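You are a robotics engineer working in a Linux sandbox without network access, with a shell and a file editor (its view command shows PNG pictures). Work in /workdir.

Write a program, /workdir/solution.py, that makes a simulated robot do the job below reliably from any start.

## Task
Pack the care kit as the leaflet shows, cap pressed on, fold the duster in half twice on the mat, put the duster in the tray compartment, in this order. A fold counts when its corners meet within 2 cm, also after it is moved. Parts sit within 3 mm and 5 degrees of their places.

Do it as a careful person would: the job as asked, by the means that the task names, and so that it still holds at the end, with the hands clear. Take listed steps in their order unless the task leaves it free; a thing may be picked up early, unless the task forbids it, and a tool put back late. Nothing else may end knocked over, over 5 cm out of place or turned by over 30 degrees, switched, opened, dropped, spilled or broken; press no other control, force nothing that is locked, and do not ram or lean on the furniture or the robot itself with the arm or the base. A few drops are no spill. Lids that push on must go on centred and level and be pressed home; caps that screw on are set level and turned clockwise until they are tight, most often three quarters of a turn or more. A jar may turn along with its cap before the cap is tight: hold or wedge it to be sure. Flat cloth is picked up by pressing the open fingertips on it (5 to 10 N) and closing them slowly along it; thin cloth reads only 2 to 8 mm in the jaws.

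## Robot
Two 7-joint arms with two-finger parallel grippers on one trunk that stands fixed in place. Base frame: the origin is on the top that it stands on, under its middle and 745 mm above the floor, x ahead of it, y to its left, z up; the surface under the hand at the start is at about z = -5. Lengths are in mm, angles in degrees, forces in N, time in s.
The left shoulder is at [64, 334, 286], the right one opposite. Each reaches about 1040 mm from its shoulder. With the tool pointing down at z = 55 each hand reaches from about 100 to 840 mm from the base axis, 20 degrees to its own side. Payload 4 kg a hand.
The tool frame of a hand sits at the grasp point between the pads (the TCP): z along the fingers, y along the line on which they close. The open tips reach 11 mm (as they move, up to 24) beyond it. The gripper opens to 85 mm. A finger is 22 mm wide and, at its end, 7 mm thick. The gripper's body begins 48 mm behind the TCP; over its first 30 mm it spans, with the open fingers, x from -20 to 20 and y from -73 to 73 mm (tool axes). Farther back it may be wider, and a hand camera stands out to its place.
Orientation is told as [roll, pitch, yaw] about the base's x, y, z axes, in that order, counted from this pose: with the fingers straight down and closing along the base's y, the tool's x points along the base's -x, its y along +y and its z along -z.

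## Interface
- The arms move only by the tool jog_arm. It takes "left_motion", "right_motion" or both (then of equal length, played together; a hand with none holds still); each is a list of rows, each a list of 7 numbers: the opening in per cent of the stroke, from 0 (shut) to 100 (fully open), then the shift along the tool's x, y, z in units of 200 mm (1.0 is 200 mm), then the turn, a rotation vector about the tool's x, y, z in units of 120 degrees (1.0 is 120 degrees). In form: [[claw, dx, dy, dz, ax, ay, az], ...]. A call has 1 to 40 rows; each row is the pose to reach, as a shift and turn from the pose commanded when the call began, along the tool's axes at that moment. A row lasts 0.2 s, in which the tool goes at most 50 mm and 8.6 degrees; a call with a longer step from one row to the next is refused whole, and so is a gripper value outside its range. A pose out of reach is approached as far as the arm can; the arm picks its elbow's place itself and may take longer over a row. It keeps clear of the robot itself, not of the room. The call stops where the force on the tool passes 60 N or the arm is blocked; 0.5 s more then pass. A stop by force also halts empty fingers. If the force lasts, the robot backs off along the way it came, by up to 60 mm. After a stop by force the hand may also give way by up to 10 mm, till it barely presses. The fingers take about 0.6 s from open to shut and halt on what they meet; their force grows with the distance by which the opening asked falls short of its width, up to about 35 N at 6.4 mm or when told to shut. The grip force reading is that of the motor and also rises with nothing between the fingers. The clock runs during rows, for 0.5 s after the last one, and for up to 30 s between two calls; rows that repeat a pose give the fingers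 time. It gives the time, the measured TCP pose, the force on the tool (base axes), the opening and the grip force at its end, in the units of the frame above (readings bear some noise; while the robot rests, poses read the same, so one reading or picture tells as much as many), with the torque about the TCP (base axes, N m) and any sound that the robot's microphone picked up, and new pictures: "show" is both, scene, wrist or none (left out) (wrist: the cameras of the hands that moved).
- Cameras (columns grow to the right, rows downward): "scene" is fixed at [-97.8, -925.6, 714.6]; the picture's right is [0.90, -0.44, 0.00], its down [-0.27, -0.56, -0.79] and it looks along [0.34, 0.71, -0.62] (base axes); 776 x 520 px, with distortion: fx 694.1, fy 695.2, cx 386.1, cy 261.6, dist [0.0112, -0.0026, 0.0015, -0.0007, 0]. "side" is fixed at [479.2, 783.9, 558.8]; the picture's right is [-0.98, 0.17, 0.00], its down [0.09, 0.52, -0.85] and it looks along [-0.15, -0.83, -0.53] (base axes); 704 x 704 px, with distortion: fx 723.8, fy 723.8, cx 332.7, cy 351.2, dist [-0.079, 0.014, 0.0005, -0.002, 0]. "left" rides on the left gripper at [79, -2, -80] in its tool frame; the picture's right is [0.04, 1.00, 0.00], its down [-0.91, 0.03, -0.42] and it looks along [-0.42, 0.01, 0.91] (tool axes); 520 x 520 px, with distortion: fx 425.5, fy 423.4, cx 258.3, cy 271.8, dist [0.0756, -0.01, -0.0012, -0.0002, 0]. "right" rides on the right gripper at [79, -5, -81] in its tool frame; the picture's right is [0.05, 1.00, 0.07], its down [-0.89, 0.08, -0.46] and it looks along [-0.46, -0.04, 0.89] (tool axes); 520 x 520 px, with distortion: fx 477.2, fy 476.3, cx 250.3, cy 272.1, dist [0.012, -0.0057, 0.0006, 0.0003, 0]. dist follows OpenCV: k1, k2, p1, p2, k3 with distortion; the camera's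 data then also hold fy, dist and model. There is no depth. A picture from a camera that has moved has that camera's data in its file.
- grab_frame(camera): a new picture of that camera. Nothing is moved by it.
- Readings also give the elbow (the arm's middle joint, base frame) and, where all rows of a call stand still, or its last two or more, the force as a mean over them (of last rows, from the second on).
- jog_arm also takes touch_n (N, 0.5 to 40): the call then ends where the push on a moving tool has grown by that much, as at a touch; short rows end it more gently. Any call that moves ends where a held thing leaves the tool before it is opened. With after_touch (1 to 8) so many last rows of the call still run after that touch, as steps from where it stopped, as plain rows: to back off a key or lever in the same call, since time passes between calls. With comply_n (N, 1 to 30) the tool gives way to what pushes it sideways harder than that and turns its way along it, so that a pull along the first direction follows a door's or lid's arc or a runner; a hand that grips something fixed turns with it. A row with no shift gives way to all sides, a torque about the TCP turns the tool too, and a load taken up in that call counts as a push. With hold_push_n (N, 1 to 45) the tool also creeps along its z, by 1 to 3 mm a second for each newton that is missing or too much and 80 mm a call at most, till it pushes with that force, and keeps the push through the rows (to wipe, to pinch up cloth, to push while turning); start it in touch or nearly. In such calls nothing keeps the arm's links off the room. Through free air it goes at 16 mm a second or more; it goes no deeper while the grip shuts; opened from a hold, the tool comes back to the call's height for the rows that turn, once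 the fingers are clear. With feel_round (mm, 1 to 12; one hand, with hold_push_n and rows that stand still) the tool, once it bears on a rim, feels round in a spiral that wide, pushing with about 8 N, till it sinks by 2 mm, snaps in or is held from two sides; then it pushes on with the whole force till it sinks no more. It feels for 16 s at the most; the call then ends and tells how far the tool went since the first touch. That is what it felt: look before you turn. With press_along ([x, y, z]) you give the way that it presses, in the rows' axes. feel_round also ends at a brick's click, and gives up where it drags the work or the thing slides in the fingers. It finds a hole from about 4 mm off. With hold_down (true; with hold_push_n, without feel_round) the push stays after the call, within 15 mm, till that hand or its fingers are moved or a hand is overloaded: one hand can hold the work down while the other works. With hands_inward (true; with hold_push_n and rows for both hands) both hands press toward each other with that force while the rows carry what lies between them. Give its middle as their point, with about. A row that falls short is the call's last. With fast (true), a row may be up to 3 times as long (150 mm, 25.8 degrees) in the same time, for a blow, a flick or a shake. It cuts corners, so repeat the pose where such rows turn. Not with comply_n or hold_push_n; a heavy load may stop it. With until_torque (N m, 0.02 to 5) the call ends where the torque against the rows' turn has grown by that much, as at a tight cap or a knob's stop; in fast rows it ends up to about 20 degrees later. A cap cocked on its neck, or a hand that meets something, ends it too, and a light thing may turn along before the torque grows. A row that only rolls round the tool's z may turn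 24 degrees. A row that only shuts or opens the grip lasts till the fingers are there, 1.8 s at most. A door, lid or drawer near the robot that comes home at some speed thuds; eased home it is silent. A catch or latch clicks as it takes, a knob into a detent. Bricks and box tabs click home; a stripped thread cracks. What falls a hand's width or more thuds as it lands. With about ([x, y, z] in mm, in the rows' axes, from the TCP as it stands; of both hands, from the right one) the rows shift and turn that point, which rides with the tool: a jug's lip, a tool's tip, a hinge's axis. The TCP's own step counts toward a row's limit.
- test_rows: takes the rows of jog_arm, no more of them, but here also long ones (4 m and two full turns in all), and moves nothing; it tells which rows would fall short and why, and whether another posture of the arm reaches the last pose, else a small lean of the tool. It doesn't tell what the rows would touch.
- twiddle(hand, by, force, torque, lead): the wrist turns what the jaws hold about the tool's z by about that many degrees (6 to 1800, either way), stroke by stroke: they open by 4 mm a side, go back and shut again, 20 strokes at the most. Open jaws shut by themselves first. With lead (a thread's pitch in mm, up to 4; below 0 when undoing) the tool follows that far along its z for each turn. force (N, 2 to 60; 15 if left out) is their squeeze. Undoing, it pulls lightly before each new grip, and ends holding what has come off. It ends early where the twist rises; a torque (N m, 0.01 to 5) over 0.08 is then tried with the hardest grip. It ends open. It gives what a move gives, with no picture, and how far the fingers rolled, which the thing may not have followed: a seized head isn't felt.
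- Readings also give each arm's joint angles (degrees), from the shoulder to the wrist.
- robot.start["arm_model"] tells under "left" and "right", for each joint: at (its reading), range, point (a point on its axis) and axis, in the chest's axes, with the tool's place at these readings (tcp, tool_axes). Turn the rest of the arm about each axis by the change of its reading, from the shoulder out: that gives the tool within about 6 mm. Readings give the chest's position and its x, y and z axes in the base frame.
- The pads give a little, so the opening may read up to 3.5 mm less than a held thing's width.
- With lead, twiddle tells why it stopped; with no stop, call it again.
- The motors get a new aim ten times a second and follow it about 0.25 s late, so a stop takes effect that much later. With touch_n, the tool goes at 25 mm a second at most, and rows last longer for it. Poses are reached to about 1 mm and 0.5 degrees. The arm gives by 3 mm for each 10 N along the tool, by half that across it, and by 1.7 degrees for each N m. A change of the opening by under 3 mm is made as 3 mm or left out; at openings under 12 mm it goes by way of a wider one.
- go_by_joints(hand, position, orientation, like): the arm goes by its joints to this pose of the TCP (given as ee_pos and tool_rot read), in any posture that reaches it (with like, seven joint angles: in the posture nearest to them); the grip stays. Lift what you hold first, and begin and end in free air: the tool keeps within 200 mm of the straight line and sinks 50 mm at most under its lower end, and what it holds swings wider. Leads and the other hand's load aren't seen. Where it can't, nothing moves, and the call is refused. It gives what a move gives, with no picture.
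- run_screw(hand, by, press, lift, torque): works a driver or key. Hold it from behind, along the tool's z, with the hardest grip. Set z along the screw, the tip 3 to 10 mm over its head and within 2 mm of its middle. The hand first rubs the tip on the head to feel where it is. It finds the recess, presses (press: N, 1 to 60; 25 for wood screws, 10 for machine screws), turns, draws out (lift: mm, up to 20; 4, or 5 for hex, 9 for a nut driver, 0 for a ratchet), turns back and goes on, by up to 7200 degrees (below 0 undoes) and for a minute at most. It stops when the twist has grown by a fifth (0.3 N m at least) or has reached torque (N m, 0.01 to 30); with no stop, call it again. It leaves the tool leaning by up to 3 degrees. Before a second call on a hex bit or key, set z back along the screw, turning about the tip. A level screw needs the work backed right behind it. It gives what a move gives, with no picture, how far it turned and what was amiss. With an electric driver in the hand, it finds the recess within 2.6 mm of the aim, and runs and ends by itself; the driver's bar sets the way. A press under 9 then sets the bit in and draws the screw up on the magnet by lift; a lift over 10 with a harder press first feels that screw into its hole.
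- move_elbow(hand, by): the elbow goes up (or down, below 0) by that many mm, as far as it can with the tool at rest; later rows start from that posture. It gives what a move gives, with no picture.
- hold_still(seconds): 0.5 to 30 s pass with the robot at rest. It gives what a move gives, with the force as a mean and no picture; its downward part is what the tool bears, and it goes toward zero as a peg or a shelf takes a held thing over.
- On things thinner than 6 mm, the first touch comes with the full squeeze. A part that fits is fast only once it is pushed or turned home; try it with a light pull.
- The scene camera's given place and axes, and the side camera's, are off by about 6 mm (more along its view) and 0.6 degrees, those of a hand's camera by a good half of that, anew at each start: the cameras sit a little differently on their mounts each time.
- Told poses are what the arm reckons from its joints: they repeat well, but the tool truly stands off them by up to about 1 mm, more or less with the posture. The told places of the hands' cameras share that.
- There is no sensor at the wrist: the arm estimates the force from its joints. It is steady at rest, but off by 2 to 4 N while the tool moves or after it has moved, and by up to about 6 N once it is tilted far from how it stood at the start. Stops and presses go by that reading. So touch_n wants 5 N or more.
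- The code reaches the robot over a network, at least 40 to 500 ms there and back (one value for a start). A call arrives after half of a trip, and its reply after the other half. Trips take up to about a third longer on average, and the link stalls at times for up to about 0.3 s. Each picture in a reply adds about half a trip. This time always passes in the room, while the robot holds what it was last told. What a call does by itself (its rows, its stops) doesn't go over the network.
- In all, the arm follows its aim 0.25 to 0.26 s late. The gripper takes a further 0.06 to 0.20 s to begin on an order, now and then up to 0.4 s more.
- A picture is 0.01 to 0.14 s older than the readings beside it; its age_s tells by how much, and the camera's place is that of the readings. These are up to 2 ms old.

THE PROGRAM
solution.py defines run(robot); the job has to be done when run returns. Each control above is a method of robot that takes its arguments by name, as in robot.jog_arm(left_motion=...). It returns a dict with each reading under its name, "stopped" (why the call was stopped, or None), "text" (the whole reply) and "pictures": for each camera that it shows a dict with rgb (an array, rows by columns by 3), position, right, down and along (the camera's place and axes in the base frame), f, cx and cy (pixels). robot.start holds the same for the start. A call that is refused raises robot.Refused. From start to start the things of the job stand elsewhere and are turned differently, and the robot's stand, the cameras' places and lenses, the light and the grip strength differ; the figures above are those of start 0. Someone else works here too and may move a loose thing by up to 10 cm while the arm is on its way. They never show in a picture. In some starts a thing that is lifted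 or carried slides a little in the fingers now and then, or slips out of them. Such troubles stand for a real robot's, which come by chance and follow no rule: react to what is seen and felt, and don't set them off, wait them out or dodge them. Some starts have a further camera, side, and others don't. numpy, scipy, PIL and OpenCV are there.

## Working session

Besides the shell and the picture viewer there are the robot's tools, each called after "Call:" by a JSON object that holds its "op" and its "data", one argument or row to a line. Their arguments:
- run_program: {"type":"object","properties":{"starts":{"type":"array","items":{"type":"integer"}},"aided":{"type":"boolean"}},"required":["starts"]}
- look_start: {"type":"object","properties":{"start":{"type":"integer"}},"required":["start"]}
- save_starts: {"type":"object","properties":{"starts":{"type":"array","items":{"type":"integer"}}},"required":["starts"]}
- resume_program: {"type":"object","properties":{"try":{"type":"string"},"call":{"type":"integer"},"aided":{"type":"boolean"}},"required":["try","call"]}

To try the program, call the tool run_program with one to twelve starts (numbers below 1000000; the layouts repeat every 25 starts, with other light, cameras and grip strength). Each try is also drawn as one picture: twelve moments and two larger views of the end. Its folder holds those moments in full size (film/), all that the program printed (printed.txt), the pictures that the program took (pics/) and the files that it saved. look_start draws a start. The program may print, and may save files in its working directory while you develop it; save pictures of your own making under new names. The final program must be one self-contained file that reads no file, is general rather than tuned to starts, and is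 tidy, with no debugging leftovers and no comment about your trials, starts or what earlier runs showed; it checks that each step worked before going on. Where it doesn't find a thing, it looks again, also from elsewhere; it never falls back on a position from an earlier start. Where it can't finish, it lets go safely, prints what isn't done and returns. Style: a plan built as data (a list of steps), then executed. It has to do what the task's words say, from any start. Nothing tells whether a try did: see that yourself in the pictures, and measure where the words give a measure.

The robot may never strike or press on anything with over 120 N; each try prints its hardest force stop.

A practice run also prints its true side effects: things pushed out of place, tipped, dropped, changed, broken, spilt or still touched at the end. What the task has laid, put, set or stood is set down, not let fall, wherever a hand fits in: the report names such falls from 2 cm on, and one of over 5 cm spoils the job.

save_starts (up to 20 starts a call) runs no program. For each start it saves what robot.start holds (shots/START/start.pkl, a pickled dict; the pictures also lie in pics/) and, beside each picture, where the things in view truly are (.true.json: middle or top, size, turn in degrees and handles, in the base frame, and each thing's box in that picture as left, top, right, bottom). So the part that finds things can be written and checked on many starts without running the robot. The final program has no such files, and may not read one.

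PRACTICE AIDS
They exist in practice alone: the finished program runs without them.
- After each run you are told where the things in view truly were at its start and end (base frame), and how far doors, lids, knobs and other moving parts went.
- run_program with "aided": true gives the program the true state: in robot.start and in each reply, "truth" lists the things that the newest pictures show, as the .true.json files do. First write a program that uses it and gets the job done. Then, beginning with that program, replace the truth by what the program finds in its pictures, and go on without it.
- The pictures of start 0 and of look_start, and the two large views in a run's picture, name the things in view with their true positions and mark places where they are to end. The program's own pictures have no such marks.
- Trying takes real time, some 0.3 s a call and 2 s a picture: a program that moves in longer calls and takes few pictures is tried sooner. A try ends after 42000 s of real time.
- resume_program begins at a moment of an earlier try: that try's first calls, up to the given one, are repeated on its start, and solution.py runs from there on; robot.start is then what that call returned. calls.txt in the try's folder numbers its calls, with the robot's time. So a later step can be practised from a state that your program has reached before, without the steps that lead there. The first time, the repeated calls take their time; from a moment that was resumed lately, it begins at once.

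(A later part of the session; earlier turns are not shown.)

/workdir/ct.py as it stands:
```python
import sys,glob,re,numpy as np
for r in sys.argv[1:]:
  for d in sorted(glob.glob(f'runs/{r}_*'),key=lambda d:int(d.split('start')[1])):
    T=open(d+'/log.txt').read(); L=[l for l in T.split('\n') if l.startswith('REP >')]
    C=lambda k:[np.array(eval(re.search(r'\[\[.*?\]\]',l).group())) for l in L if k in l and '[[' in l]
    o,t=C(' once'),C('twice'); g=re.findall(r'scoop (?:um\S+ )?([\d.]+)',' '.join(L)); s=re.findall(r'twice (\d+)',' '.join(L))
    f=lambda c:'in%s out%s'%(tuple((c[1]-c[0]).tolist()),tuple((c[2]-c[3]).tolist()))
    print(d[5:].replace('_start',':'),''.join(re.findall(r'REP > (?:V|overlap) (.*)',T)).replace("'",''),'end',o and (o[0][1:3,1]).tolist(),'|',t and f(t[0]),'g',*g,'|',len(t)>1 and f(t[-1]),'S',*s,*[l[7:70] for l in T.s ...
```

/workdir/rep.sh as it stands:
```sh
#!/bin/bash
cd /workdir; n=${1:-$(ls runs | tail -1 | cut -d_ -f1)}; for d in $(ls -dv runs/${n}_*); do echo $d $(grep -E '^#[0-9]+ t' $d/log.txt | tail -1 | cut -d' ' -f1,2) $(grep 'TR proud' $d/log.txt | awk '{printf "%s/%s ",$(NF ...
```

Call:
{"op": "run_program", "data": {
  "starts": [45,46,47,48,49,51,52,59,60,63,64,68],
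  "aided": true
}}

```text
start 45: the program ran to its end; ended at 1063 s after 523 calls; force stops 0; side effects: none; picture: runs/073_start45/film.png
truly, at the start (base frame, mm): small wax tin middle [272.0, -472.0, 4.0], turned -143.0 degrees; cork block middle [405.0, -263.0, 7.0], turned -45.0 degrees; oil bottle middle [399.0, -445.0, 32.0], turned -25.0 degrees; wax brush middle [376.0, -353.0, 39.0], turned -84.0 degrees; beech wax stick middle [425.0, -348.0, 24.0], turned -84.0 degrees; walnut wax stick middle [326.0, -358.0, 24.0], turned -84.0 degrees; white wax stick middle [276.0, -363.0, 24.0], turned -84.0 degrees; bottle cap middle [543.0, -299.0, -1.0], turned -84.0 degrees; duster middle [355.0, 232.0, -5.0], its own corners [[191.0, 334.0, -6.0], [248.0, 70.0, -6.0], [520.0, 128.0, -6.0], [463.0, 393.0, -6.0]], 99% lying open; mat top [347.0, 197.0, -7.0], turned -84.0 degrees; tray compartment top [452.0, -106.0, -4.0], turned -79.0 degrees; wooden tray middle [383.0, -119.0, 5.0], turned -79.0 degrees; leaflet middle [659.0, 22.0, 123.0], turned -84.0 degrees
truly, at the end (base frame, mm): small wax tin middle [307.0, -73.0, 20.0], turned -72.0 degrees; cork block middle [328.0, -132.0, 19.0], turned 101.0 degrees; oil bottle middle [337.0, -195.0, 38.0], turned 96.0 degrees; wax brush middle [242.0, -76.0, 41.0], turned -18.0 degrees; beech wax stick middle [251.0, -121.0, 26.0], turned -29.0 degrees; walnut wax stick middle [260.0, -166.0, 26.0], turned -29.0 degrees; white wax stick middle [268.0, -211.0, 26.0], turned -49.0 degrees; bottle cap middle [337.0, -195.0, 77.0], turned -52.0 degrees; duster middle [450.0, -109.0, -1.0], its own corners [[374.0, -56.0, -2.0], [374.0, -55.0, -1.0], [374.0, -59.0, 0.0], [374.0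, -58.0, -3.0]], 26% lying open; mat top [347.0, 197.0, -7.0], turned -84.0 degrees; tray compartment top [451.0, -105.0, -4.0], turned -79.0 degrees

start 46: the program ran to its end; ended at 949 s after 462 calls; force stops 0; side effects: none; picture: runs/073_start46/film.png
truly, at the start (base frame, mm): small wax tin middle [402.0, -576.0, 9.0], turned -110.0 degrees; cork block middle [722.0, -370.0, 12.0], turned -97.0 degrees; oil bottle middle [710.0, -221.0, 37.0], turned -122.0 degrees; wax brush middle [594.0, -456.0, 44.0], turned -45.0 degrees; beech wax stick middle [664.0, -385.0, 29.0], turned -45.0 degrees; walnut wax stick middle [629.0, -420.0, 29.0], turned -45.0 degrees; white wax stick middle [559.0, -492.0, 29.0], turned -45.0 degrees; bottle cap middle [683.0, -489.0, 3.0], turned -124.0 degrees; duster middle [285.0, -27.0, -1.0], its own corners [[93.0, -50.0, -2.0], [303.0, -220.0, -2.0], [478.0, -5.0, -2.0], [267.0, 166.0, -2.0]], 100% lying open; mat top [254.0, -17.0, -2.0], turned -45.0 degrees; tray compartment top [520.0, -190.0, 1.0], turned -45.0 degrees; leaflet middle [599.0, 54.0, 128.0], turned -44.0 degrees; wooden tray middle [470.0, -239.0, 10.0], turned -45.0 degrees
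truly, at the end (base frame, mm): small wax tin middle [381.0, -243.0, 25.0], turned -56.0 degrees; cork block middle [432.0, -281.0, 24.0], turned 135.0 degrees; oil bottle middle [473.0, -329.0, 43.0], turned -146.0 degrees; wax brush middle [329.0, -281.0, 46.0], turned -27.0 degrees; beech wax stick middle [360.0, -314.0, 31.0], turned -35.0 degrees; walnut wax stick middle [393.0, -347.0, 31.0], turned -56.0 degrees; white wax stick middle [426.0, -379.0, 31.0], turned -56.0 degrees; bottle cap middle [473.0, -329.0, 82.0], turned -109.0 degrees; duster middle [523.0, -194.0, 4.0], its own corners [[430.0, -195.0, 2.0], [430.0, -194.0, 4.0], [433.0, -195.0, 5.0], [431.0, -197.0, 1.0]], 27% lying open; mat top [254.0, -17.0, -2.0], turned -45.0 degrees; tray compartment top [520.0, -190.0, 1.0], turned -45.0 degrees

start 47: the program ran to its end; ended at 921 s after 449 calls; force stops 0; side effects: none; picture: runs/073_start47/film.png
truly, at the start (base frame, mm): small wax tin middle [257.0, -474.0, 6.0], turned 94.0 degrees; cork block middle [161.0, -447.0, 9.0], turned -70.0 degrees; oil bottle middle [505.0, -412.0, 34.0], turned -172.0 degrees; wax brush middle [408.0, -394.0, 41.0], turned -84.0 degrees; beech wax stick middle [308.0, -405.0, 26.0], turned -84.0 degrees; walnut wax stick middle [358.0, -400.0, 26.0], turned -84.0 degrees; white wax stick middle [258.0, -411.0, 26.0], turned -84.0 degrees; bottle cap middle [509.0, -340.0, 1.0], turned 48.0 degrees; duster middle [331.0, 184.0, -4.0], its own corners [[165.0, 284.0, -4.0], [226.0, 20.0, -4.0], [496.0, 82.0, -4.0], [436.0, 346.0, -4.0]], 99% lying open; mat top [322.0, 150.0, -5.0], turned -84.0 degrees; tray compartment top [426.0, -149.0, -2.0], turned -79.0 degrees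; wooden tray middle [357.0, -163.0, 7.0], turned -79.0 degrees; leaflet middle [637.0, -22.0, 125.0], turned -84.0 degrees
truly, at the end (base frame, mm): small wax tin middle [281.0, -117.0, 22.0], turned -166.0 degrees; cork block middle [302.0, -176.0, 21.0], turned 101.0 degrees; oil bottle middle [311.0, -239.0, 40.0], turned -101.0 degrees; wax brush middle [215.0, -121.0, 43.0], turned -9.0 degrees; beech wax stick middle [225.0, -166.0, 28.0], turned -18.0 degrees; walnut wax stick middle [234.0, -210.0, 28.0], turned -49.0 degrees; white wax stick middle [243.0, -255.0, 28.0], turned -38.0 degrees; bottle cap middle [311.0, -239.0, 79.0], turned 69.0 degrees; duster middle [424.0, -148.0, 1.0], its own corners [[348.0, -96.0, 0.0], [349.0, -94.0, 0.0], [349.0, -96.0, 1.0], [349.0, -100.0, -1.0]], 26% lying open; mat top [322.0, 150.0, -5.0], turned -84.0 degrees; tray compartment top [425.0, -149.0, -2.0], turned -79.0 degrees

start 48: the program ran to its end; ended at 856 s after 460 calls; force stops 0; side effects: none; picture: runs/073_start48/film.png
truly, at the start (base frame, mm): small wax tin middle [323.0, -269.0, 5.0], turned -74.0 degrees; cork block middle [478.0, -354.0, 8.0], turned -57.0 degrees; oil bottle middle [193.0, -392.0, 33.0], turned -46.0 degrees; wax brush middle [233.0, -327.0, 40.0], turned -94.0 degrees; beech wax stick middle [283.0, -330.0, 25.0], turned -94.0 degrees; walnut wax stick middle [184.0, -324.0, 25.0], turned -94.0 degrees; white wax stick middle [333.0, -334.0, 25.0], turned -94.0 degrees; bottle cap middle [95.0, -235.0, -1.0], turned -36.0 degrees; duster middle [355.0, 242.0, -5.0], its own corners [[211.0, 371.0, -6.0], [221.0, 101.0, -6.0], [499.0, 111.0, -6.0], [488.0, 382.0, -6.0]], 99% lying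 open; mat top [343.0, 217.0, -6.0], turned -94.0 degrees; tray compartment top [394.0, -112.0, -3.0], turned -88.0 degrees; leaflet middle [623.0, -6.0, 123.0], turned -94.0 degrees; wooden tray middle [324.0, -115.0, 6.0], turned -88.0 degrees
truly, at the end (base frame, mm): small wax tin middle [255.0, -58.0, 21.0], turned -81.0 degrees; cork block middle [269.0, -120.0, 20.0], turned 92.0 degrees; oil bottle middle [267.0, -183.0, 39.0], turned 40.0 degrees; wax brush middle [191.0, -51.0, 42.0], turned -31.0 degrees; beech wax stick middle [193.0, -96.0, 27.0], turned -29.0 degrees; walnut wax stick middle [194.0, -143.0, 27.0], turned -139.0 degrees; white wax stick middle [197.0, -189.0, 27.0], turned -57.0 degrees; bottle cap middle [267.0, -183.0, 77.0], turned -67.0 degrees; duster middle [394.0, -70.0, 11.0], its own corners [[359.0, 42.0, -6.0], [330.0, 7.0, 26.0], [351.0, -114.0, -2.0], [344.0, 12.0, 11.0]], 35% lying open; mat top [343.0, 217.0, -6.0], turned -94.0 degrees; tray compartment top [394.0, -112.0, -3.0], turned -88.0 degrees; wooden tray middle [324.0, -115.0, 6.0], turned -88.0 degrees; leaflet middle [623.0, -6.0, 123.0], turned -94.0 degrees

start 49: the program ran to its end; ended at 857 s after 460 calls; force stops 0; side effects: none; picture: runs/073_start49/film.png
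truly, at the start (base frame, mm): small wax tin middle [454.0, -326.0, 6.0], turned -38.0 degrees; cork block middle [390.0, -493.0, 9.0], turned -175.0 degrees; oil bottle middle [381.0, -287.0, 34.0], turned 4.0 degrees; wax brush middle [269.0, -361.0, 41.0], turned -93.0 degrees; beech wax stick middle [319.0, -364.0, 26.0], turned -93.0 degrees; walnut wax stick middle [219.0, -358.0, 26.0], turned -93.0 degrees; white wax stick middle [369.0, -366.0, 26.0], turned -93.0 degrees; bottle cap middle [3.0, -241.0, 0.0], turned 21.0 degrees; duster middle [369.0, 156.0, -4.0], its own corners [[217.0, 274.0, -5.0], [245.0, 6.0, -5.0], [522.0, 35.0, -5.0], [493.0, 304.0, -5.0]], 99% lying open; mat top [372.0, 185.0, -5.0], turned -93.0 degrees; tray compartment top [433.0, -139.0, -2.0], turned -91.0 degrees; leaflet middle [655.0, -35.0, 124.0], turned -93.0 degrees; wooden tray middle [363.0, -137.0, 7.0], turned -91.0 degrees
truly, at the end (base frame, mm): small wax tin middle [298.0, -76.0, 22.0], turned 14.0 degrees; cork block middle [306.0, -140.0, 21.0], turned -91.0 degrees; oil bottle middle [302.0, -202.0, 40.0], turned 42.0 degrees; wax brush middle [234.0, -66.0, 43.0], turned -20.0 degrees; beech wax stick middle [234.0, -112.0, 28.0], turned -41.0 degrees; walnut wax stick middle [233.0, -157.0, 28.0], turned -31.0 degrees; white wax stick middle [232.0, -203.0, 28.0], turned -51.0 degrees; bottle cap middle [302.0, -202.0, 78.0], turned -71.0 degrees; duster middle [428.0, -143.0, 0.0], its own corners [[363.0, -77.0, -1.0], [363.0, -76.0, 0.0], [362.0, -81.0, 1.0], [363.0, -81.0, -2.0]], 26% lying open; mat top [372.0, 185.0, -5.0], turned -93.0 degrees; tray compartment top [433.0, -139.0, -2.0], turned -91.0 degrees

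start 51: the program ran to its end; ended at 939 s after 502 calls; force stops 0; side effects: none; picture: runs/073_start51/film.png
truly, at the start (base frame, mm): small wax tin middle [361.0, -411.0, 13.0], turned 154.0 degrees; cork block middle [204.0, -286.0, 16.0], turned -180.0 degrees; oil bottle middle [379.0, -287.0, 41.0], turned -136.0 degrees; wax brush middle [241.0, -361.0, 48.0], turned -92.0 degrees; beech wax stick middle [391.0, -367.0, 33.0], turned -92.0 degrees; walnut wax stick middle [341.0, -365.0, 33.0], turned -92.0 degrees; white wax stick middle [291.0, -363.0, 33.0], turned -92.0 degrees; bottle cap middle [134.0, -371.0, 8.0], turned -102.0 degrees; duster middle [373.0, 199.0, 3.0], its own corners [[229.0, 327.0, 3.0], [240.0, 57.0, 3.0], [518.0, 69.0, 3.0], [506.0, 340.0, 3.0]], 99% lying open; mat top [386.0, 184.0, 2.0], turned -92.0 degrees; tray compartment top [447.0, -146.0, 5.0], turned -93.0 degrees; leaflet middle [667.0, -22.0, 132.0], turned -92.0 degrees; wooden tray middle [377.0, -143.0, 14.0], turned -93.0 degrees
truly, at the end (base frame, mm): small wax tin middle [315.0, -78.0, 29.0], turned -71.0 degrees; cork block middle [321.0, -142.0, 28.0], turned 87.0 degrees; oil bottle middle [314.0, -205.0, 47.0], turned -99.0 degrees; wax brush middle [252.0, -67.0, 50.0], turned -23.0 degrees; beech wax stick middle [250.0, -112.0, 35.0], turned -56.0 degrees; walnut wax stick middle [247.0, -158.0, 35.0], turned -33.0 degrees; white wax stick middle [244.0, -204.0, 35.0], turned -43.0 degrees; bottle cap middle [314.0, -205.0, 86.0], turned -15.0 degrees; duster middle [449.0, -141.0, 8.0], its own corners [[391.0, -69.0, 7.0], [391.0, -67.0, 8.0], [390.0, -70.0, 8.0], [392.0, -74.0, 6.0]], 27% lying open;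 mat top [386.0, 184.0, 2.0], turned -92.0 degrees; tray compartment top [447.0, -146.0, 5.0], turned -93.0 degrees

start 52: the program ran to its end; ended at 862 s after 489 calls; force stops 0; side effects: none; picture: runs/073_start52/film.png
truly, at the start (base frame, mm): small wax tin middle [345.0, -414.0, 9.0], turned 54.0 degrees; cork block middle [473.0, -327.0, 12.0], turned -104.0 degrees; oil bottle middle [171.0, -362.0, 37.0], turned 139.0 degrees; wax brush middle [299.0, -345.0, 44.0], turned -90.0 degrees; beech wax stick middle [349.0, -345.0, 29.0], turned -90.0 degrees; walnut wax stick middle [249.0, -345.0, 29.0], turned -90.0 degrees; white wax stick middle [399.0, -345.0, 29.0], turned -90.0 degrees; bottle cap middle [255.0, -433.0, 4.0], turned -122.0 degrees; duster middle [385.0, 226.0, 0.0], its own corners [[237.0, 350.0, -1.0], [257.0, 80.0, -1.0], [534.0, 101.0, -1.0], [513.0, 371.0, -1.0]], 99% lying open; mat top [374.0, 205.0, -2.0], turned -90.0 degrees; tray compartment top [446.0, -110.0, 1.0], turned -92.0 degrees; leaflet middle [660.0, 20.0, 128.0], turned -91.0 degrees; wooden tray middle [376.0, -107.0, 10.0], turned -92.0 degrees
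truly, at the end (base frame, mm): small wax tin middle [313.0, -44.0, 25.0], turned 149.0 degrees; cork block middle [320.0, -107.0, 24.0], turned -92.0 degrees; oil bottle middle [313.0, -171.0, 43.0], turned -152.0 degrees; wax brush middle [248.0, -32.0, 46.0], turned -43.0 degrees; beech wax stick middle [247.0, -78.0, 31.0], turned -33.0 degrees; walnut wax stick middle [246.0, -124.0, 31.0], turned -34.0 degrees; white wax stick middle [243.0, -171.0, 31.0], turned -53.0 degrees; bottle cap middle [313.0, -171.0, 83.0], turned -66.0 degrees; duster middle [444.0, -114.0, 4.0], its own corners [[381.0, -47.0, 3.0], [381.0, -46.0, 4.0], [380.0, -49.0, 4.0], [381.0, -49.0, 2.0]], 26% lying open; mat top [374.0, 205.0, -2.0], turned -90.0 degrees; tray compartment top [446.0, -110.0, 1.0], turned -92.0 degrees

start 59: the program ran to its end; ended at 1244 s after 640 calls; force stops 0; side effects: none; picture: runs/073_start59/film.png
truly, at the start (base frame, mm): small wax tin middle [484.0, -245.0, 5.0], turned 139.0 degrees; cork block middle [506.0, -357.0, 8.0], turned 81.0 degrees; oil bottle middle [183.0, -347.0, 33.0], turned -44.0 degrees; wax brush middle [437.0, -322.0, 40.0], turned -83.0 degrees; beech wax stick middle [337.0, -334.0, 25.0], turned -83.0 degrees; walnut wax stick middle [288.0, -340.0, 25.0], turned -83.0 degrees; white wax stick middle [387.0, -328.0, 25.0], turned -83.0 degrees; bottle cap middle [122.0, -196.0, 0.0], turned -53.0 degrees; duster middle [348.0, 238.0, -5.0], its own corners [[173.0, 320.0, -5.0], [261.0, 65.0, -5.0], [524.0, 155.0, -5.0], [435.0, 411.0, -5.0]], 99% lying open; mat top [347.0, 221.0, -6.0], turned -83.0 degrees; tray compartment top [458.0, -97.0, -3.0], turned -78.0 degrees; leaflet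 middle [663.0, 52.0, 124.0], turned -83.0 degrees; wooden tray middle [389.0, -112.0, 6.0], turned -78.0 degrees
truly, at the end (base frame, mm): small wax tin middle [312.0, -67.0, 21.0], turned 96.0 degrees; cork block middle [335.0, -126.0, 20.0], turned -78.0 degrees; oil bottle middle [344.0, -189.0, 39.0], turned 49.0 degrees; wax brush middle [248.0, -71.0, 42.0], turned -27.0 degrees; beech wax stick middle [257.0, -116.0, 27.0], turned -28.0 degrees; walnut wax stick middle [267.0, -161.0, 27.0], turned -28.0 degrees; white wax stick middle [276.0, -206.0, 27.0], turned -48.0 degrees; bottle cap middle [344.0, -189.0, 78.0], turned -86.0 degrees; duster middle [454.0, -99.0, 0.0], its own corners [[378.0, -47.0, -1.0], [377.0, -47.0, 0.0], [377.0, -50.0, 0.0], [378.0, -49.0, -2.0]], 27% lying open; mat top [347.0, 221.0, -6.0], turned -83.0 degrees; tray compartment top [458.0, -97.0, -3.0], turned -78.0 degrees

start 60: the program ran to its end; ended at 974 s after 457 calls; force stops 0; side effects: none; picture: runs/073_start60/film.png
truly, at the start (base frame, mm): small wax tin middle [209.0, -405.0, 10.0], turned 169.0 degrees; cork block middle [277.0, -437.0, 13.0], turned -106.0 degrees; oil bottle middle [94.0, -238.0, 38.0], turned -163.0 degrees; wax brush middle [226.0, -324.0, 45.0], turned -92.0 degrees; beech wax stick middle [276.0, -326.0, 30.0], turned -92.0 degrees; walnut wax stick middle [375.0, -329.0, 30.0], turned -92.0 degrees; white wax stick middle [325.0, -327.0, 30.0], turned -92.0 degrees; bottle cap middle [571.0, -228.0, 5.0], turned 144.0 degrees; duster middle [355.0, 252.0, 1.0], its own corners [[203.0, 372.0, 0.0], [230.0, 103.0, 0.0], [506.0, 130.0, 0.0], [479.0, 400.0, 0.0]], 98% lying open; mat top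 [369.0, 222.0, -1.0], turned -92.0 degrees; tray compartment top [423.0, -126.0, 2.0], turned -95.0 degrees; leaflet middle [655.0, 26.0, 129.0], turned -92.0 degrees; wooden tray middle [353.0, -120.0, 11.0], turned -95.0 degrees
truly, at the end (base frame, mm): small wax tin middle [292.0, -53.0, 26.0], turned -107.0 degrees; cork block middle [297.0, -117.0, 25.0], turned 85.0 degrees; oil bottle middle [287.0, -179.0, 44.0], turned 172.0 degrees; wax brush middle [230.0, -39.0, 47.0], turned -27.0 degrees; beech wax stick middle [226.0, -84.0, 32.0], turned -35.0 degrees; walnut wax stick middle [222.0, -131.0, 32.0], turned -36.0 degrees; white wax stick middle [217.0, -177.0, 32.0], turned -74.0 degrees; bottle cap middle [287.0, -179.0, 84.0], turned -106.0 degrees; duster middle [419.0, -127.0, 5.0], its own corners [[358.0, -57.0, 4.0], [360.0, -57.0, 5.0], [359.0, -59.0, 5.0], [358.0, -59.0, 3.0]], 26% lying open; mat top [369.0, 222.0, -1.0], turned -92.0 degrees; tray compartment top [423.0, -126.0, 2.0], turned -95.0 degrees

start 63: the program ran to its end; ended at 4389 s after 1771 calls; force stops 0; side effects: none; picture: runs/073_start63/film.png
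truly, at the start (base frame, mm): small wax tin middle [505.0, -286.0, 9.0], turned 139.0 degrees; cork block middle [318.0, -450.0, 12.0], turned -162.0 degrees; oil bottle middle [430.0, -429.0, 37.0], turned 116.0 degrees; wax brush middle [215.0, -343.0, 44.0], turned -91.0 degrees; beech wax stick middle [365.0, -344.0, 29.0], turned -91.0 degrees; walnut wax stick middle [265.0, -343.0, 29.0], turned -91.0 degrees; white wax stick middle [315.0, -344.0, 29.0], turned -91.0 degrees; bottle cap middle [592.0, -298.0, 4.0], turned 109.0 degrees; duster middle [338.0, 182.0, -1.0], its own corners [[178.0, 289.0, -1.0], [226.0, 23.0, -1.0], [499.0, 72.0, -1.0], [451.0, 339.0, -1.0]], 99% lying open; mat top [346.0, 206.0, -2.0], turned -91.0 degrees; tray compartment top [408.0, -125.0, 1.0], turned -90.0 degrees; leaflet middle [637.0, -2.0, 128.0], turned -91.0 degrees
truly, at the end (base frame, mm): small wax tin middle [266.0, -63.0, 25.0], turned -166.0 degrees; cork block middle [281.0, -124.0, 24.0], turned -85.0 degrees; oil bottle middle [282.0, -188.0, 43.0], turned -179.0 degrees; wax brush middle [177.0, -347.0, 17.0], turned -78.0 degrees; beech wax stick middle [205.0, -105.0, 31.0], turned -25.0 degrees; walnut wax stick middle [209.0, -150.0, 31.0], turned -35.0 degrees; white wax stick middle [213.0, -197.0, 31.0], turned -45.0 degrees; bottle cap middle [282.0, -188.0, 82.0], turned 143.0 degrees; duster middle [338.0, 182.0, -1.0], its own corners [[178.0, 289.0, -1.0], [226.0, 23.0, -1.0], [499.0, 72.0, -1.0], [451.0, 339.0, -1.0]], 99% lying open; mat top [346.0, 206.0, -2.0], turned -91.0 degrees; tray compartment top [407.0, -111.0, 1.0], turned -85.0 degrees; wooden tray middle [337.0, -117.0, 10.0], turned -85.0 degrees; leaflet middle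 [637.0, -2.0, 128.0], turned -91.0 degrees

start 64: the program ran to its end; ended at 919 s after 445 calls; force stops 0; side effects: none; picture: runs/073_start64/film.png
truly, at the start (base frame, mm): small wax tin middle [377.0, -545.0, 9.0], turned 91.0 degrees; cork block middle [79.0, -551.0, 12.0], turned 15.0 degrees; oil bottle middle [3.0, -605.0, 37.0], turned 145.0 degrees; wax brush middle [262.0, -620.0, 44.0], turned -94.0 degrees; beech wax stick middle [163.0, -614.0, 29.0], turned -94.0 degrees; walnut wax stick middle [212.0, -617.0, 29.0], turned -94.0 degrees; white wax stick middle [312.0, -623.0, 29.0], turned -94.0 degrees; bottle cap middle [387.0, -707.0, 3.0], turned 7.0 degrees; duster middle [315.0, -97.0, -1.0], its own corners [[176.0, 37.0, -2.0], [176.0, -233.0, -2.0], [454.0, -233.0, -2.0], [454.0, 39.0, -2.0]], 99% lying open; mat top [321.0, -73.0, -2.0], turned -94.0 degrees; tray compartment top [377.0, -400.0, 1.0], turned -96.0 degrees; leaflet middle [602.0, -296.0, 127.0], turned -94.0 degrees; wooden tray middle [307.0, -393.0, 10.0], turned -96.0 degrees
truly, at the end (base frame, mm): small wax tin middle [248.0, -327.0, 25.0], turned 165.0 degrees; cork block middle [252.0, -391.0, 24.0], turned 84.0 degrees; oil bottle middle [241.0, -453.0, 43.0], turned -178.0 degrees; wax brush middle [185.0, -311.0, 46.0], turned -35.0 degrees; beech wax stick middle [181.0, -357.0, 31.0], turned -36.0 degrees; walnut wax stick middle [176.0, -403.0, 31.0], turned 54.0 degrees; white wax stick middle [171.0, -449.0, 31.0], turned -75.0 degrees; bottle cap middle [241.0, -453.0, 81.0], turned 19.0 degrees; duster middle [377.0, -396.0, 4.0], its own corners [[322.0, -322.0, 2.0], [324.0, -319.0, 3.0], [317.0, -323.0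, 3.0], [322.0, -328.0, 1.0]], 27% lying open; mat top [321.0, -73.0, -2.0], turned -94.0 degrees; tray compartment top [377.0, -400.0, 1.0], turned -96.0 degrees

start 68: the program ran to its end; ended at 837 s after 454 calls; force stops 0; side effects: none; picture: runs/073_start68/film.png
truly, at the start (base frame, mm): small wax tin middle [519.0, -257.0, 7.0], turned -101.0 degrees; cork block middle [213.0, -293.0, 10.0], turned 66.0 degrees; oil bottle middle [359.0, -273.0, 35.0], turned 131.0 degrees; wax brush middle [185.0, -344.0, 42.0], turned -88.0 degrees; beech wax stick middle [335.0, -340.0, 27.0], turned -88.0 degrees; walnut wax stick middle [235.0, -343.0, 27.0], turned -88.0 degrees; white wax stick middle [285.0, -341.0, 27.0], turned -88.0 degrees; bottle cap middle [392.0, -395.0, 2.0], turned 71.0 degrees; duster middle [309.0, 195.0, -3.0], its own corners [[151.0, 307.0, -3.0], [192.0, 40.0, -3.0], [466.0, 82.0, -3.0], [425.0, 350.0, -3.0]], 99% lying open; mat top [294.0, 209.0, -4.0], turned -88.0 degrees; tray compartment top [376.0, -118.0, -1.0], turned -95.0 degrees; leaflet middle [594.0, 13.0, 126.0], turned -88.0 degrees; wooden tray middle [306.0, -113.0, 8.0], turned -95.0 degrees
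truly, at the end (base frame, mm): small wax tin middle [245.0, -47.0, 23.0], turned 15.0 degrees; cork block middle [250.0, -111.0, 22.0], turned 86.0 degrees; oil bottle middle [241.0, -173.0, 41.0], turned 166.0 degrees; wax brush middle [181.0, -33.0, 44.0], turned -15.0 degrees; beech wax stick middle [179.0, -79.0, 29.0], turned -24.0 degrees; walnut wax stick middle [175.0, -125.0, 29.0], turned -15.0 degrees; white wax stick middle [171.0, -172.0, 29.0], turned -54.0 degrees; bottle cap middle [241.0, -173.0, 80.0], turned 127.0 degrees; duster middle [375.0, -115.0, 2.0], its own corners [[316.0, -41.0, 1.0], [321.0, -38.0, 2.0], [313.0, -53.0, 3.0], [316.0, -44.0, 0.0]], 27% lying open; mat top [294.0, 209.0, -4.0], turned -88.0 degrees; tray compartment top [376.0, -118.0, -1.0], turned -95.0 degrees
```

```bash
cd /workdir && python3 ct.py 073; ./rep.sh 073 | grep -v '^> ' | cut -c1-200; grep 'REP' runs/073_start48/log.txt | cut -c1-220 | tail -12; cat runs/073_start63/printed.txt | tail -20 | cut -c1-200
```

```text
073:45 -2.5 5.7 lean 15 end [-270, -270] | in(2, 4) out(1, 4) g 2.3 6.0 | in(0, 1) out(0, -1) S 6 4 pack the oil bottle: the right arm was stopped: stopped in row 
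073:46 -1.3 5.9 lean 25 end [-269, -270] | in(4, 3) out(6, 5) g 1.9 3.6 | in(0, 1) out(3, 0) S 8 5
073:47 -2.4 7.1 lean 25 end [-270, -271] | in(4, 5) out(3, 4) g 2.4 5.5 | in(1, 1) out(1, 4) S 7 6
073:48 -3 -3 lean 15 end [-230, -277] | in(5, 6) out(-19, -131) g 1.6 1.9 | in(-19, -42) out(40, -120) S check the duster in the compartment: the duster is not within t
073:49 -2.8 4.6 lean 15 end [-269, -269] | in(1, 0) out(1, 4) g 2.1 6.1 | in(0, 1) out(-1, 0) S 7 5
073:51 -2.6 6.8 lean 10 end [-269, -270] | in(1, 5) out(0, 5) g 2.5 5.3 | in(0, 2) out(-3, 4) S 8 7
073:52 6.6 6.7 lean 5 end [-268, -270] | in(2, 6) out(3, 6) g 1.9 3.0 | in(0, 1) out(-1, 0) S 8 4 pack the wax brush: the right arm was stopped: stopped in row 4
073:59 -4.6 7.4 lean 15 end [-268, -268] | in(-1, 3) out(-1, 3) g 2.0 4.7 | in(-1, 1) out(-1, 0) S 5 3 find the parts of the kit: the oil bottle was not found
073:60 3.3 7.1 lean 10 end [-270, -271] | in(5, 5) out(6, 7) g 1.9 3.5 | in(2, 1) out(1, 1) S 9 3
073:63  end [] | [] g | False S pack the wax brush: the fingers did not shut on the wax brush
073:64 -0.8 11.8 lean 25 end [-268, -270] | in(5, 7) out(4, 10) g 2.9 6.8 | in(1, 3) out(-6, 4) S 10 9
073:68 -3.5 6.7 lean 15 end [-269, -270] | in(4, 7) out(4, 7) g 2.3 10.7 | in(5, 4) out(-2, -9) S 8 17
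runs/073_start45 #523 t1063.1 0.5/0.0 0.0/0.0 0.3/0.0 0.4/1.0 0.2/0.0 0.2/0.0 0.4/0.0 0.8/0.0
!! pack the oil bottle: the right arm was stopped: stopped in row 6 (right hand): the held thing left the tool; the commanded pose is now the measured one
!! pack the oil bottle: the right arm was stopped: stopped in row 4 (right hand): the held thing left the tool; the commanded pose is now the measured one
runs/073_start46 #462 t948.5 0.5/0.0 0.2/0.0 0.1/0.0 0.5/0.0 0.3/0.0 0.3/0.0 0.4/0.0 0.7/0.0
runs/073_start47 #449 t920.4 0.4/0.0 -0.1/0.0 -0.1/0.0 0.1/0.0 0.2/0.0 0.1/0.0 0.2/0.0 0.3/0.0
runs/073_start48 #460 t855.7 0.8/0.0 0.2/0.0 0.6/0.0 0.6/0.0 0.3/0.0 0.4/0.0 0.6/0.0 0.9/0.0
!! check the duster in the compartment: the duster is not within the compartment
!! check the duster in the compartment: the duster is not within the compartment
!! Not done: check the duster in the compartment; take the hands clear
runs/073_start49 #460 t856.6 0.7/0.0 0.4/0.0 0.6/0.0 1.8/1.0 0.6/0.0 0.6/0.0 0.6/0.0 0.7/0.0 0.7/0.0
runs/073_start51 #502 t939.2 0.7/0.0 0.1/0.0 1.0/0.0 2.1/1.0 0.7/0.0 0.7/0.0 0.9/0.0 0.8/0.0 1.2/0.0
runs/073_start52 #489 t862.3 0.5/0.0 -0.1/0.0 0.1/0.0 1.5/2.0 0.3/0.0 0.1/0.0 0.4/0.0 0.3/0.0
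!! pack the wax brush: the right arm was stopped: stopped in row 4 (right hand): the held thing left the tool; the commanded pose is now the measured one
runs/073_start59 #640 t1243.7 0.7/0.0 0.1/0.0 0.1/0.0 0.4/0.0 0.4/0.0 0.5/0.0 0.4/0.0 0.6/0.0
!! find the parts of the kit: the oil bottle was not found
!! pack the oil bottle: the right arm was stopped: stopped in row 19 (right hand): the held thing left the tool; the commanded pose is now the measured one
runs/073_start60 #457 t973.7 0.2/0.0 -0.6/0.0 -0.2/0.0 0.6/2.0 -0.8/0.0 -0.3/0.0 -0.6/0.0 -0.0/0.0
runs/073_start63 #1771 t4388.3 0.5/0.0 0.3/0.0 0.3/0.0 0.7/0.0 0.7/0.0 0.3/0.0 0.5/0.0
!! pack the wax brush: the fingers did not shut on the wax brush
!! pack the wax brush: the wax brush was not found
!! pack the wax brush: the wax brush was not found
!! pack the wax brush: the fingers did not shut on the wax brush
!! pack the wax brush: the wax brush was not found
!! pack the wax brush: the fingers did not shut on the wax brush
!! Not done: pack the wax brush; fold the duster in half; check the first fold; fold the duster in half again; check the second fold; put the duster in the compartmen
runs/073_start64 #445 t918.4 0.4/0.0 -0.1/0.0 0.2/0.0 0.4/0.0 -0.2/0.0 -0.1/0.0 0.2/0.0 0.5/0.0
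runs/073_start68 #454 t837.3 0.5/0.0 0.1/0.0 0.3/0.0 0.5/0.0 0.3/0.0 0.3/0.0 0.5/0.0 0.9/0.0
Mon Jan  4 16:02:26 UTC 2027
REP STEP fold the duster in half again #405
REP > overlap -3 -3 lean 15
REP STEP check the second fold #422
REP > twice  [[-1,-4],[4,2],[-21,-161],[-2,-30]] d [2,10] s0.40 y1.21/0.81 scoop 1.6
REP STEP put the duster in the compartment #430
REP STEP check the duster in the compartment #442
REP > twice  [[6,21],[-14,-20],[38,-131],[-1,-11]] d [29,67] s0.25 y1.19/0.48 scoop 1.9
REP !! check the duster in the compartment: the duster is not within the compartment
REP > twice  [[4,21],[-15,-21],[38,-132],[-2,-12]] d [1,1] s0.20 y1.18/0.49
REP !! check the duster in the compartment: the duster is not within the compartment
REP !! Not done: check the duster in the compartment; take the hands clear
REP END
```

```bash
cd /workdir && n=$(grep -n 'STEP fold the duster in half #' runs/073_start48/log.txt | cut -d: -f1); tail -n +$n runs/073_start48/log.txt | head -48 | cut -c1-200; ls runs/073_start48 runs/073_start48/pics | tail -30; cat pl.py
```

```text
REP STEP fold the duster in half #368
#369 t660.9 go_ l  [111.0, 470.8, 450.8] [-0.1, 0.2, -110.0] F [-0.6, 0.3, -0.6] gap 85.1 0.1 q [-67, -22, 2, 96, 1, 105, -1] 
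#370 t662.1 jog r  [202.3, -33.4, 211.0] [0.0, -14.9, -65.1] F [0.3, -2.2, -0.6] gap 85.1 0.0 q [70, 18, -4, 107, 12, 68, 35] 
#371 t666.5 go_ r  [350.4, 183.7, 360.9] [-0.2, 9.9, -152.5] F [-0.9, -1.4, -1.2] gap 85.1 0.1 q [64, 34, 1, 51, 5, 87, -35] 
#372 t667.3 jog r  [350.1, 183.7, 360.6] [-0.2, 9.9, -152.4] F [-0.9, -1.4, -1.3] gap 85.1 0.0 q [64, 34, 1, 51, 5, 87, -35] 
#373 PIC right fold_first/find_cloth/find_cloth
#374 t672.0 go_ r  [375.7, 211.4, 361.0] [-0.2, 10.0, -82.4] F [-0.7, -3.3, 0.0] gap 85.1 0.1 q [56, 41, -2, 37, -5, 94, 40] 
#375 t672.9 jog r  [375.7, 211.4, 360.8] [-0.2, 10.0, -82.4] F [-0.6, -3.4, 0.0] gap 85.1 0.0 q [56, 42, -2, 37, -5, 94, 40] 
#376 PIC right fold_first/find_cloth/find_cloth
REP > uster  [[-140,135],[-141,-135],[137,-136],[137,135]] d [12,26] s0.59 y1.19/0.14
#377 t675.3 jog r  [375.6, 211.4, 360.8] [-0.2, 10.0, -82.4] F [-0.6, -3.4, -0.2] gap 55.0 0.1 q [56, 41, -2, 37, -5, 94, 40] 
#378 t685.3 go_ r  [360.4, 128.6, 92.7] [-0.1, -0.2, 92.3] F [-1.2, -2.0, -1.4] gap 55.0 0.1 q [58, 44, 2, 82, -2, 54, -143] 
#379 t686.9 jog l  [111.1, 470.7, 450.8] [-0.1, 0.2, -110.1] F [-0.6, 0.2, -0.7] gap 54.7 0.0 q [-67, -22, 2, 96, 1, 105, -1] 
#380 t692.4 go_ l  [352.2, 354.7, 93.4] [-0.2, -0.1, 92.4] F [-1.5, -0.9, 1.3] gap 54.7 0.1 q [-6, 20, -1, 132, 1, 28, 92] 
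#381 t693.4 jog l  [351.9, 354.8, 67.4] [-0.2, -0.1, 92.4] F [-1.2, 1.8, 0.6] gap 54.7 0.0 q [-6, 25, -1, 134, 1, 22, 91] 
#381 t693.4 jog r  [360.8, 128.0, 68.0] [0.1, 0.1, 92.3] F [-0.8, -3.5, -0.6] gap 55.0 0.2 q [58, 46, 2, 83, -2, 51, -143] 
#382 PIC right fold_first/check_unmoved
#383 t694.8 jog l  [351.6, 354.1, 32.6] [-0.1, -0.1, 92.4] F [0.2, -0.8, 0.1] gap 54.7 0.1 q [-6, 31, -1, 135, 2, 14, 91] 
#383 t694.8 jog r  [360.5, 128.1, 32.7] [0.1, 0.1, 92.3] F [-0.5, -2.9, -0.5] gap 55.0 0.0 q [58, 50, 2, 84, -2, 47, -142] 
#384 t696.0 jog l  [351.8, 354.5, 16.7] [-0.2, -0.1, 92.4] F [-0.4, -0.3, 0.1] gap 54.7 0.0 q [-5, 34, -1, 136, 2, 10, 90] 
#384 t696.0 jog r  [361.1, 128.9, 16.9] [0.1, 0.0, 92.3] F [0.1, -0.9, 0.7] gap 55.0 0.0 q [58, 51, 2, 84, -3, 45, -142] 
#385 t698.7 jog l {'hold_push_n': 8} [352.0, 354.3, 14.3] [-0.1, -0.1, 92.4] F [-0.7, 0.2, 8.3] gap 55.7 1.1 q [-5, 34, 0, 136, 2, 10, 90] 
#385 t698.7 jog r {'hold_push_n': 8} [359.9, 130.2, 15.9] [0.0, -0.2, 92.5] F [-4.0, -4.1, 13.7] gap 48.6 6.2 q [58, 51, 2, 84, -3, 44, -142] 
#386 t701.8 jog l {'hold_push_n': 8} [352.2, 354.2, 18.5] [-0.1, -0.3, 92.1] F [-0.7, -0.2, 8.7] gap 26.9 3.9 q [-5, 34, 0, 135, 2, 11, 90] 
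#386 t701.8 jog r {'hold_push_n': 8} [361.6, 130.8, 18.5] [0.0, -0.4, 92.5] F [-1.0, -0.9, 7.5] gap 26.9 2.4 q [58, 51, 2, 84, -3, 45, -142] 
#387 t703.2 jog l  [352.1, 354.8, 18.6] [0.1, 0.3, 92.1] F [0.1, -0.1, 2.2] gap 25.0 0.4 q [-6, 34, -1, 135, 2, 12, 91] 
#387 t703.2 jog r  [360.9, 128.3, 18.4] [-0.2, 0.1, 91.9] F [-0.2, 0.1, 2.0] gap 25.9 0.5 q [58, 51, 3, 84, -3, 45, -142] 
#388 t706.6 jog l  [352.6, 354.6, 18.7] [0.1, 0.3, 92.2] F [-0.6, 0.1, 5.5] gap 1.9 19.5 q [-6, 34, -1, 135, 2, 12, 91] 
#388 t706.6 jog r  [361.9, 127.1, 19.0] [-0.2, 0.4, 91.6] F [-0.5, -3.6, 4.4] gap 1.9 19.6 q [58, 51, 3, 84, -3, 45, -143] 
#389 t710.2 jog l  [351.9, 358.8, 186.4] [0.2, 0.4, 92.2] F [-1.0, 0.3, 0.5] gap 1.9 19.0 q [-11, 8, -5, 123, 0, 49, 93] 
#389 t710.2 jog r  [359.6, 124.7, 184.7] [0.0, 0.5, 91.7] F [0.2, -1.5, -1.0] gap 1.9 19.9 q [59, 38, 5, 76, -3, 67, -143] 
#390 t712.2 jog l  [292.9, 307.1, 186.0] [0.0, 0.1, 86.6] F [-1.2, -0.1, -1.2] gap 1.9 19.6 q [-5, 0, -10, 132, 0, 48, 88] 
#390 t712.2 jog r  [277.2, 74.0, 185.0] [0.1, 0.3, 86.1] F [-0.9, -2.5, -0.2] gap 1.9 20.3 q [65, 27, 4, 94, -2, 59, -153] 
#391 t718.4 jog l  [469.6, 294.9, 25.2] [10.2, 0.4, 86.4] F [-0.5, 0.2, 1.0] gap 1.9 19.9 q [0, 44, -6, 102, 5, 44, 85] 
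#391 t718.4 jog r  [453.8, 60.5, 24.8] [9.8, 0.5, 86.1] F [-0.6, -1.7, 2.4] gap 1.9 20.2 q [42, 55, 1, 73, -9, 59, -130] 
#392 t722.8 jog l  [326.8, 305.0, 186.9] [-0.1, 0.4, 86.5] F [-1.1, -0.2, -0.4] gap 1.9 19.8 q [-5, 5, -10, 127, 1, 48, 88] 
#392 t722.8 jog r  [310.9, 71.8, 185.5] [0.3, 0.5, 85.9] F [-0.8, -2.1, -1.0] gap 1.9 19.6 q [61, 29, 5, 91, -3, 60, -149] 
#393 t725.2 jog l  [222.7, 197.6, 187.6] [0.0, 0.3, 92.1] F [0.6, 0.4, 0.4] gap 1.9 20.2 q [11, -3, -26, 134, -2, 48, 53] 
#393 t725.2 jog r  [229.4, -35.5, 186.0] [0.2, 0.4, 92.0] F [-0.4, -2.0, -0.9] gap 1.9 20.1 q [63, 14, 4, 116, -1, 51, -147] 
#394 t731.9 jog l  [432.7, 208.7, 26.0] [9.8, 7.2, 92.1] F [0.3, -0.3, 1.6] gap 1.9 20.3 q [-2, 43, -19, 109, 6, 37, 71] 
#394 t731.9 jog r  [440.3, -24.5, 51.8] [10.1, 7.1, 92.0] F [-1.6, -0.7, 0.2] gap 1.9 19.9 q [41, 49, 5, 82, -4, 61, -124] 
#395 t733.3 jog l  [435.8, 208.2, 33.2] [10.2, 6.9, 92.1] F [-0.7, 0.0, -0.4] gap 45.1 0.1 q [-2, 43, -19, 108, 5, 40, 71] 
#395 t733.3 jog r  [443.3, -24.6, 59.4] [10.1, 7.2, 92.0] F [-1.9, -2.9, -2.2] gap 45.4 0.1 q [41, 48, 5, 82, -4, 62, -124] 
#396 t734.7 jog l  [438.7, 208.4, 68.2] [10.2, 6.9, 92.2] F [-0.1, -0.1, 0.5] gap 45.1 0.0 q [-3, 39, -20, 106, 4, 45, 71] 
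#396 t734.7 jog r  [446.0, -24.2, 94.7] [10.1, 7.2, 92.0] F [-1.8, -1.6, -0.4] gap 45.4 0.0 q [41, 46, 5, 80, -4, 67, -124] 
#397 t736.0 jog l  [433.1, 209.0, 133.2] [10.2, 6.9, 92.2] F [0.7, -1.4, 0.2] gap 45.1 0.1 q [-4, 32, -22, 104, 2, 54, 72] 
#397 t736.0 jog r  [440.0, -24.2, 159.7] [10.0, 7.2, 92.0] F [-1.0, -1.3, -0.3] gap 45.4 0.1 q [42, 40, 6, 77, -4, 75, -124] 
REP STEP check the first fold #397
428_right.json
428_right.png
450_right.json
450_right.png
453_right.json
453_right.png
457_right.json
457_right.png
463_right.json
463_right.png
466_right.json
466_right.png
468_right.json
468_right.png
476_right.json
476_right.png
479_right.json
479_right.png
483_right.json
483_right.png
488_right.json
488_right.png
496_right.json
496_right.png
500_right.json
500_right.png
506_right.json
506_right.png
509_right.json
509_right.png
# pl.py run starts idx(negative from the end) size cols
import sys,pickle,cv2,numpy as np
run,starts,idx,size,cols=sys.argv[1],eval(sys.argv[2]),eval(sys.argv[3]),int(sys.argv[4]),int(sys.argv[5])
ims=[]
for s in starts:
    D=pickle.load(open(f'runs/{run}_start{s}/data.pkl','rb'))
    for i in idx:
        im=cv2.imdecode(D[i]['pic']['rgb'],1)[...,::-1]
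        im=cv2.resize(np.ascontiguousarray(im),(size,size),interpolation=cv2.INTER_AREA); cv2.putText(im,f'{s}:{i}',(3,14),0,.5,(255,255,255),1); ims.append(im)
ims+=[0*ims[0]]*(-len(ims)%cols)
cv2.imwrite('v/m.png',np.vstack([np.hstack(ims[i:i+cols]) for i in range(0,len(ims),cols)]))
```

```bash
cd /workdir && grep -A12 'STEP check the first fold' runs/073_start48/log.txt | grep REP | cut -c1-200; python3 pl.py 073 '(48,)' '(-15,-14,-13,-12,-11,-10,-9,-8)' 360 4
```

```text
REP STEP check the first fold #397
REP >  once  [[-1,-1],[55,-230],[43,-277],[-1,-21]] d [1,5] s0.73 y1.20/-0.39 pinch 6 1.9 1.9
REP STEP fold the duster in half again #405
```

View /workdir/v/m.png

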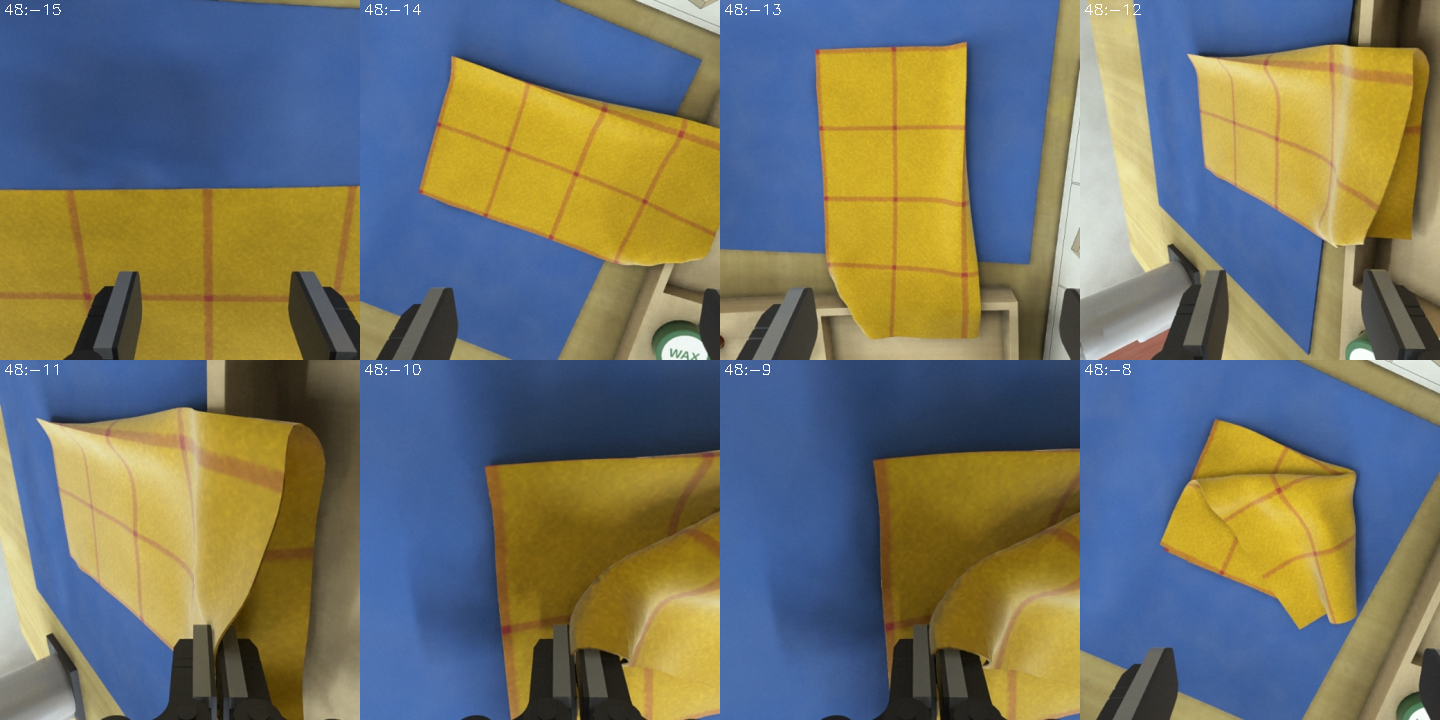

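```bash
cd /workdir && cat rs2.sh ex.sh mk.sh; cat dev/ex.py 2>/dev/null | head -50; sed -n '388,398p' runs/073_start48/calls.txt | cut -c1-150; ls runs/073_start48/pics | sed 's/.*_//' | sort | uniq -c
```

```text
#!/bin/bash
# rs2.sh 'try try ..' step file : resume build for several tries
cd /workdir; ./mk.sh src/[a-z]_*.py dev/hooks.py dev/hooks2.py dev/cx.py dev/y.py $3
python3 - <<F
import pickle
L=[]
for t in '$1'.split():
    S=pickle.load(open('runs/%s/states.pkl'%t,'rb')); L.append(S['$2']); print(t,L[-1]['n'])
open('solution.py','a').write("ST=pickle.loads(bytes.fromhex(%r))\nPLAN=[Step('load',lambda b,a:load_state(b,min(ST,key=lambda s:norm(s['tcp']-b.right.pose.at))))]+PLAN\n"%pickle.dumps(L).hex())
F
#!/bin/bash
cd /workdir; (cat dev/r5.py; echo "MAT_SCOOP=$1") > /tmp/r.py; ./rs2.sh '066_start12 066_start6 066_start5 065_start44 054_start34 070_start19 070_start0' 'put the duster in the compartment' /tmp/r.py | tr '\n' ' '
#!/bin/bash
# mk.sh files... : builds solution.py with the arm model embedded (for resumes)
cd /workdir; cat "$@" > solution.py
python3 - <<'F'
import pickle,sys; sys.path.insert(0,'/workdir')
from tu import *
open('/workdir/solution.py','a').write('AM=%r\n'%pickle.dumps(start(0)['arm_model']).hex())
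F
python3 /workdir/lint.py
388 706.6 s jog_arm
389 710.2 s jog_arm
390 712.2 s jog_arm
391 718.4 s jog_arm
392 722.8 s jog_arm
393 725.2 s jog_arm
394 731.9 s jog_arm
395 733.3 s jog_arm
396 734.7 s jog_arm
397 736.0 s jog_arm
398 740.5 s go_by_joints
      2 left.json
      2 left.png
     87 right.json
     87 right.png
      1 scene.json
      1 scene.png
      1 side.json
      1 side.png
```

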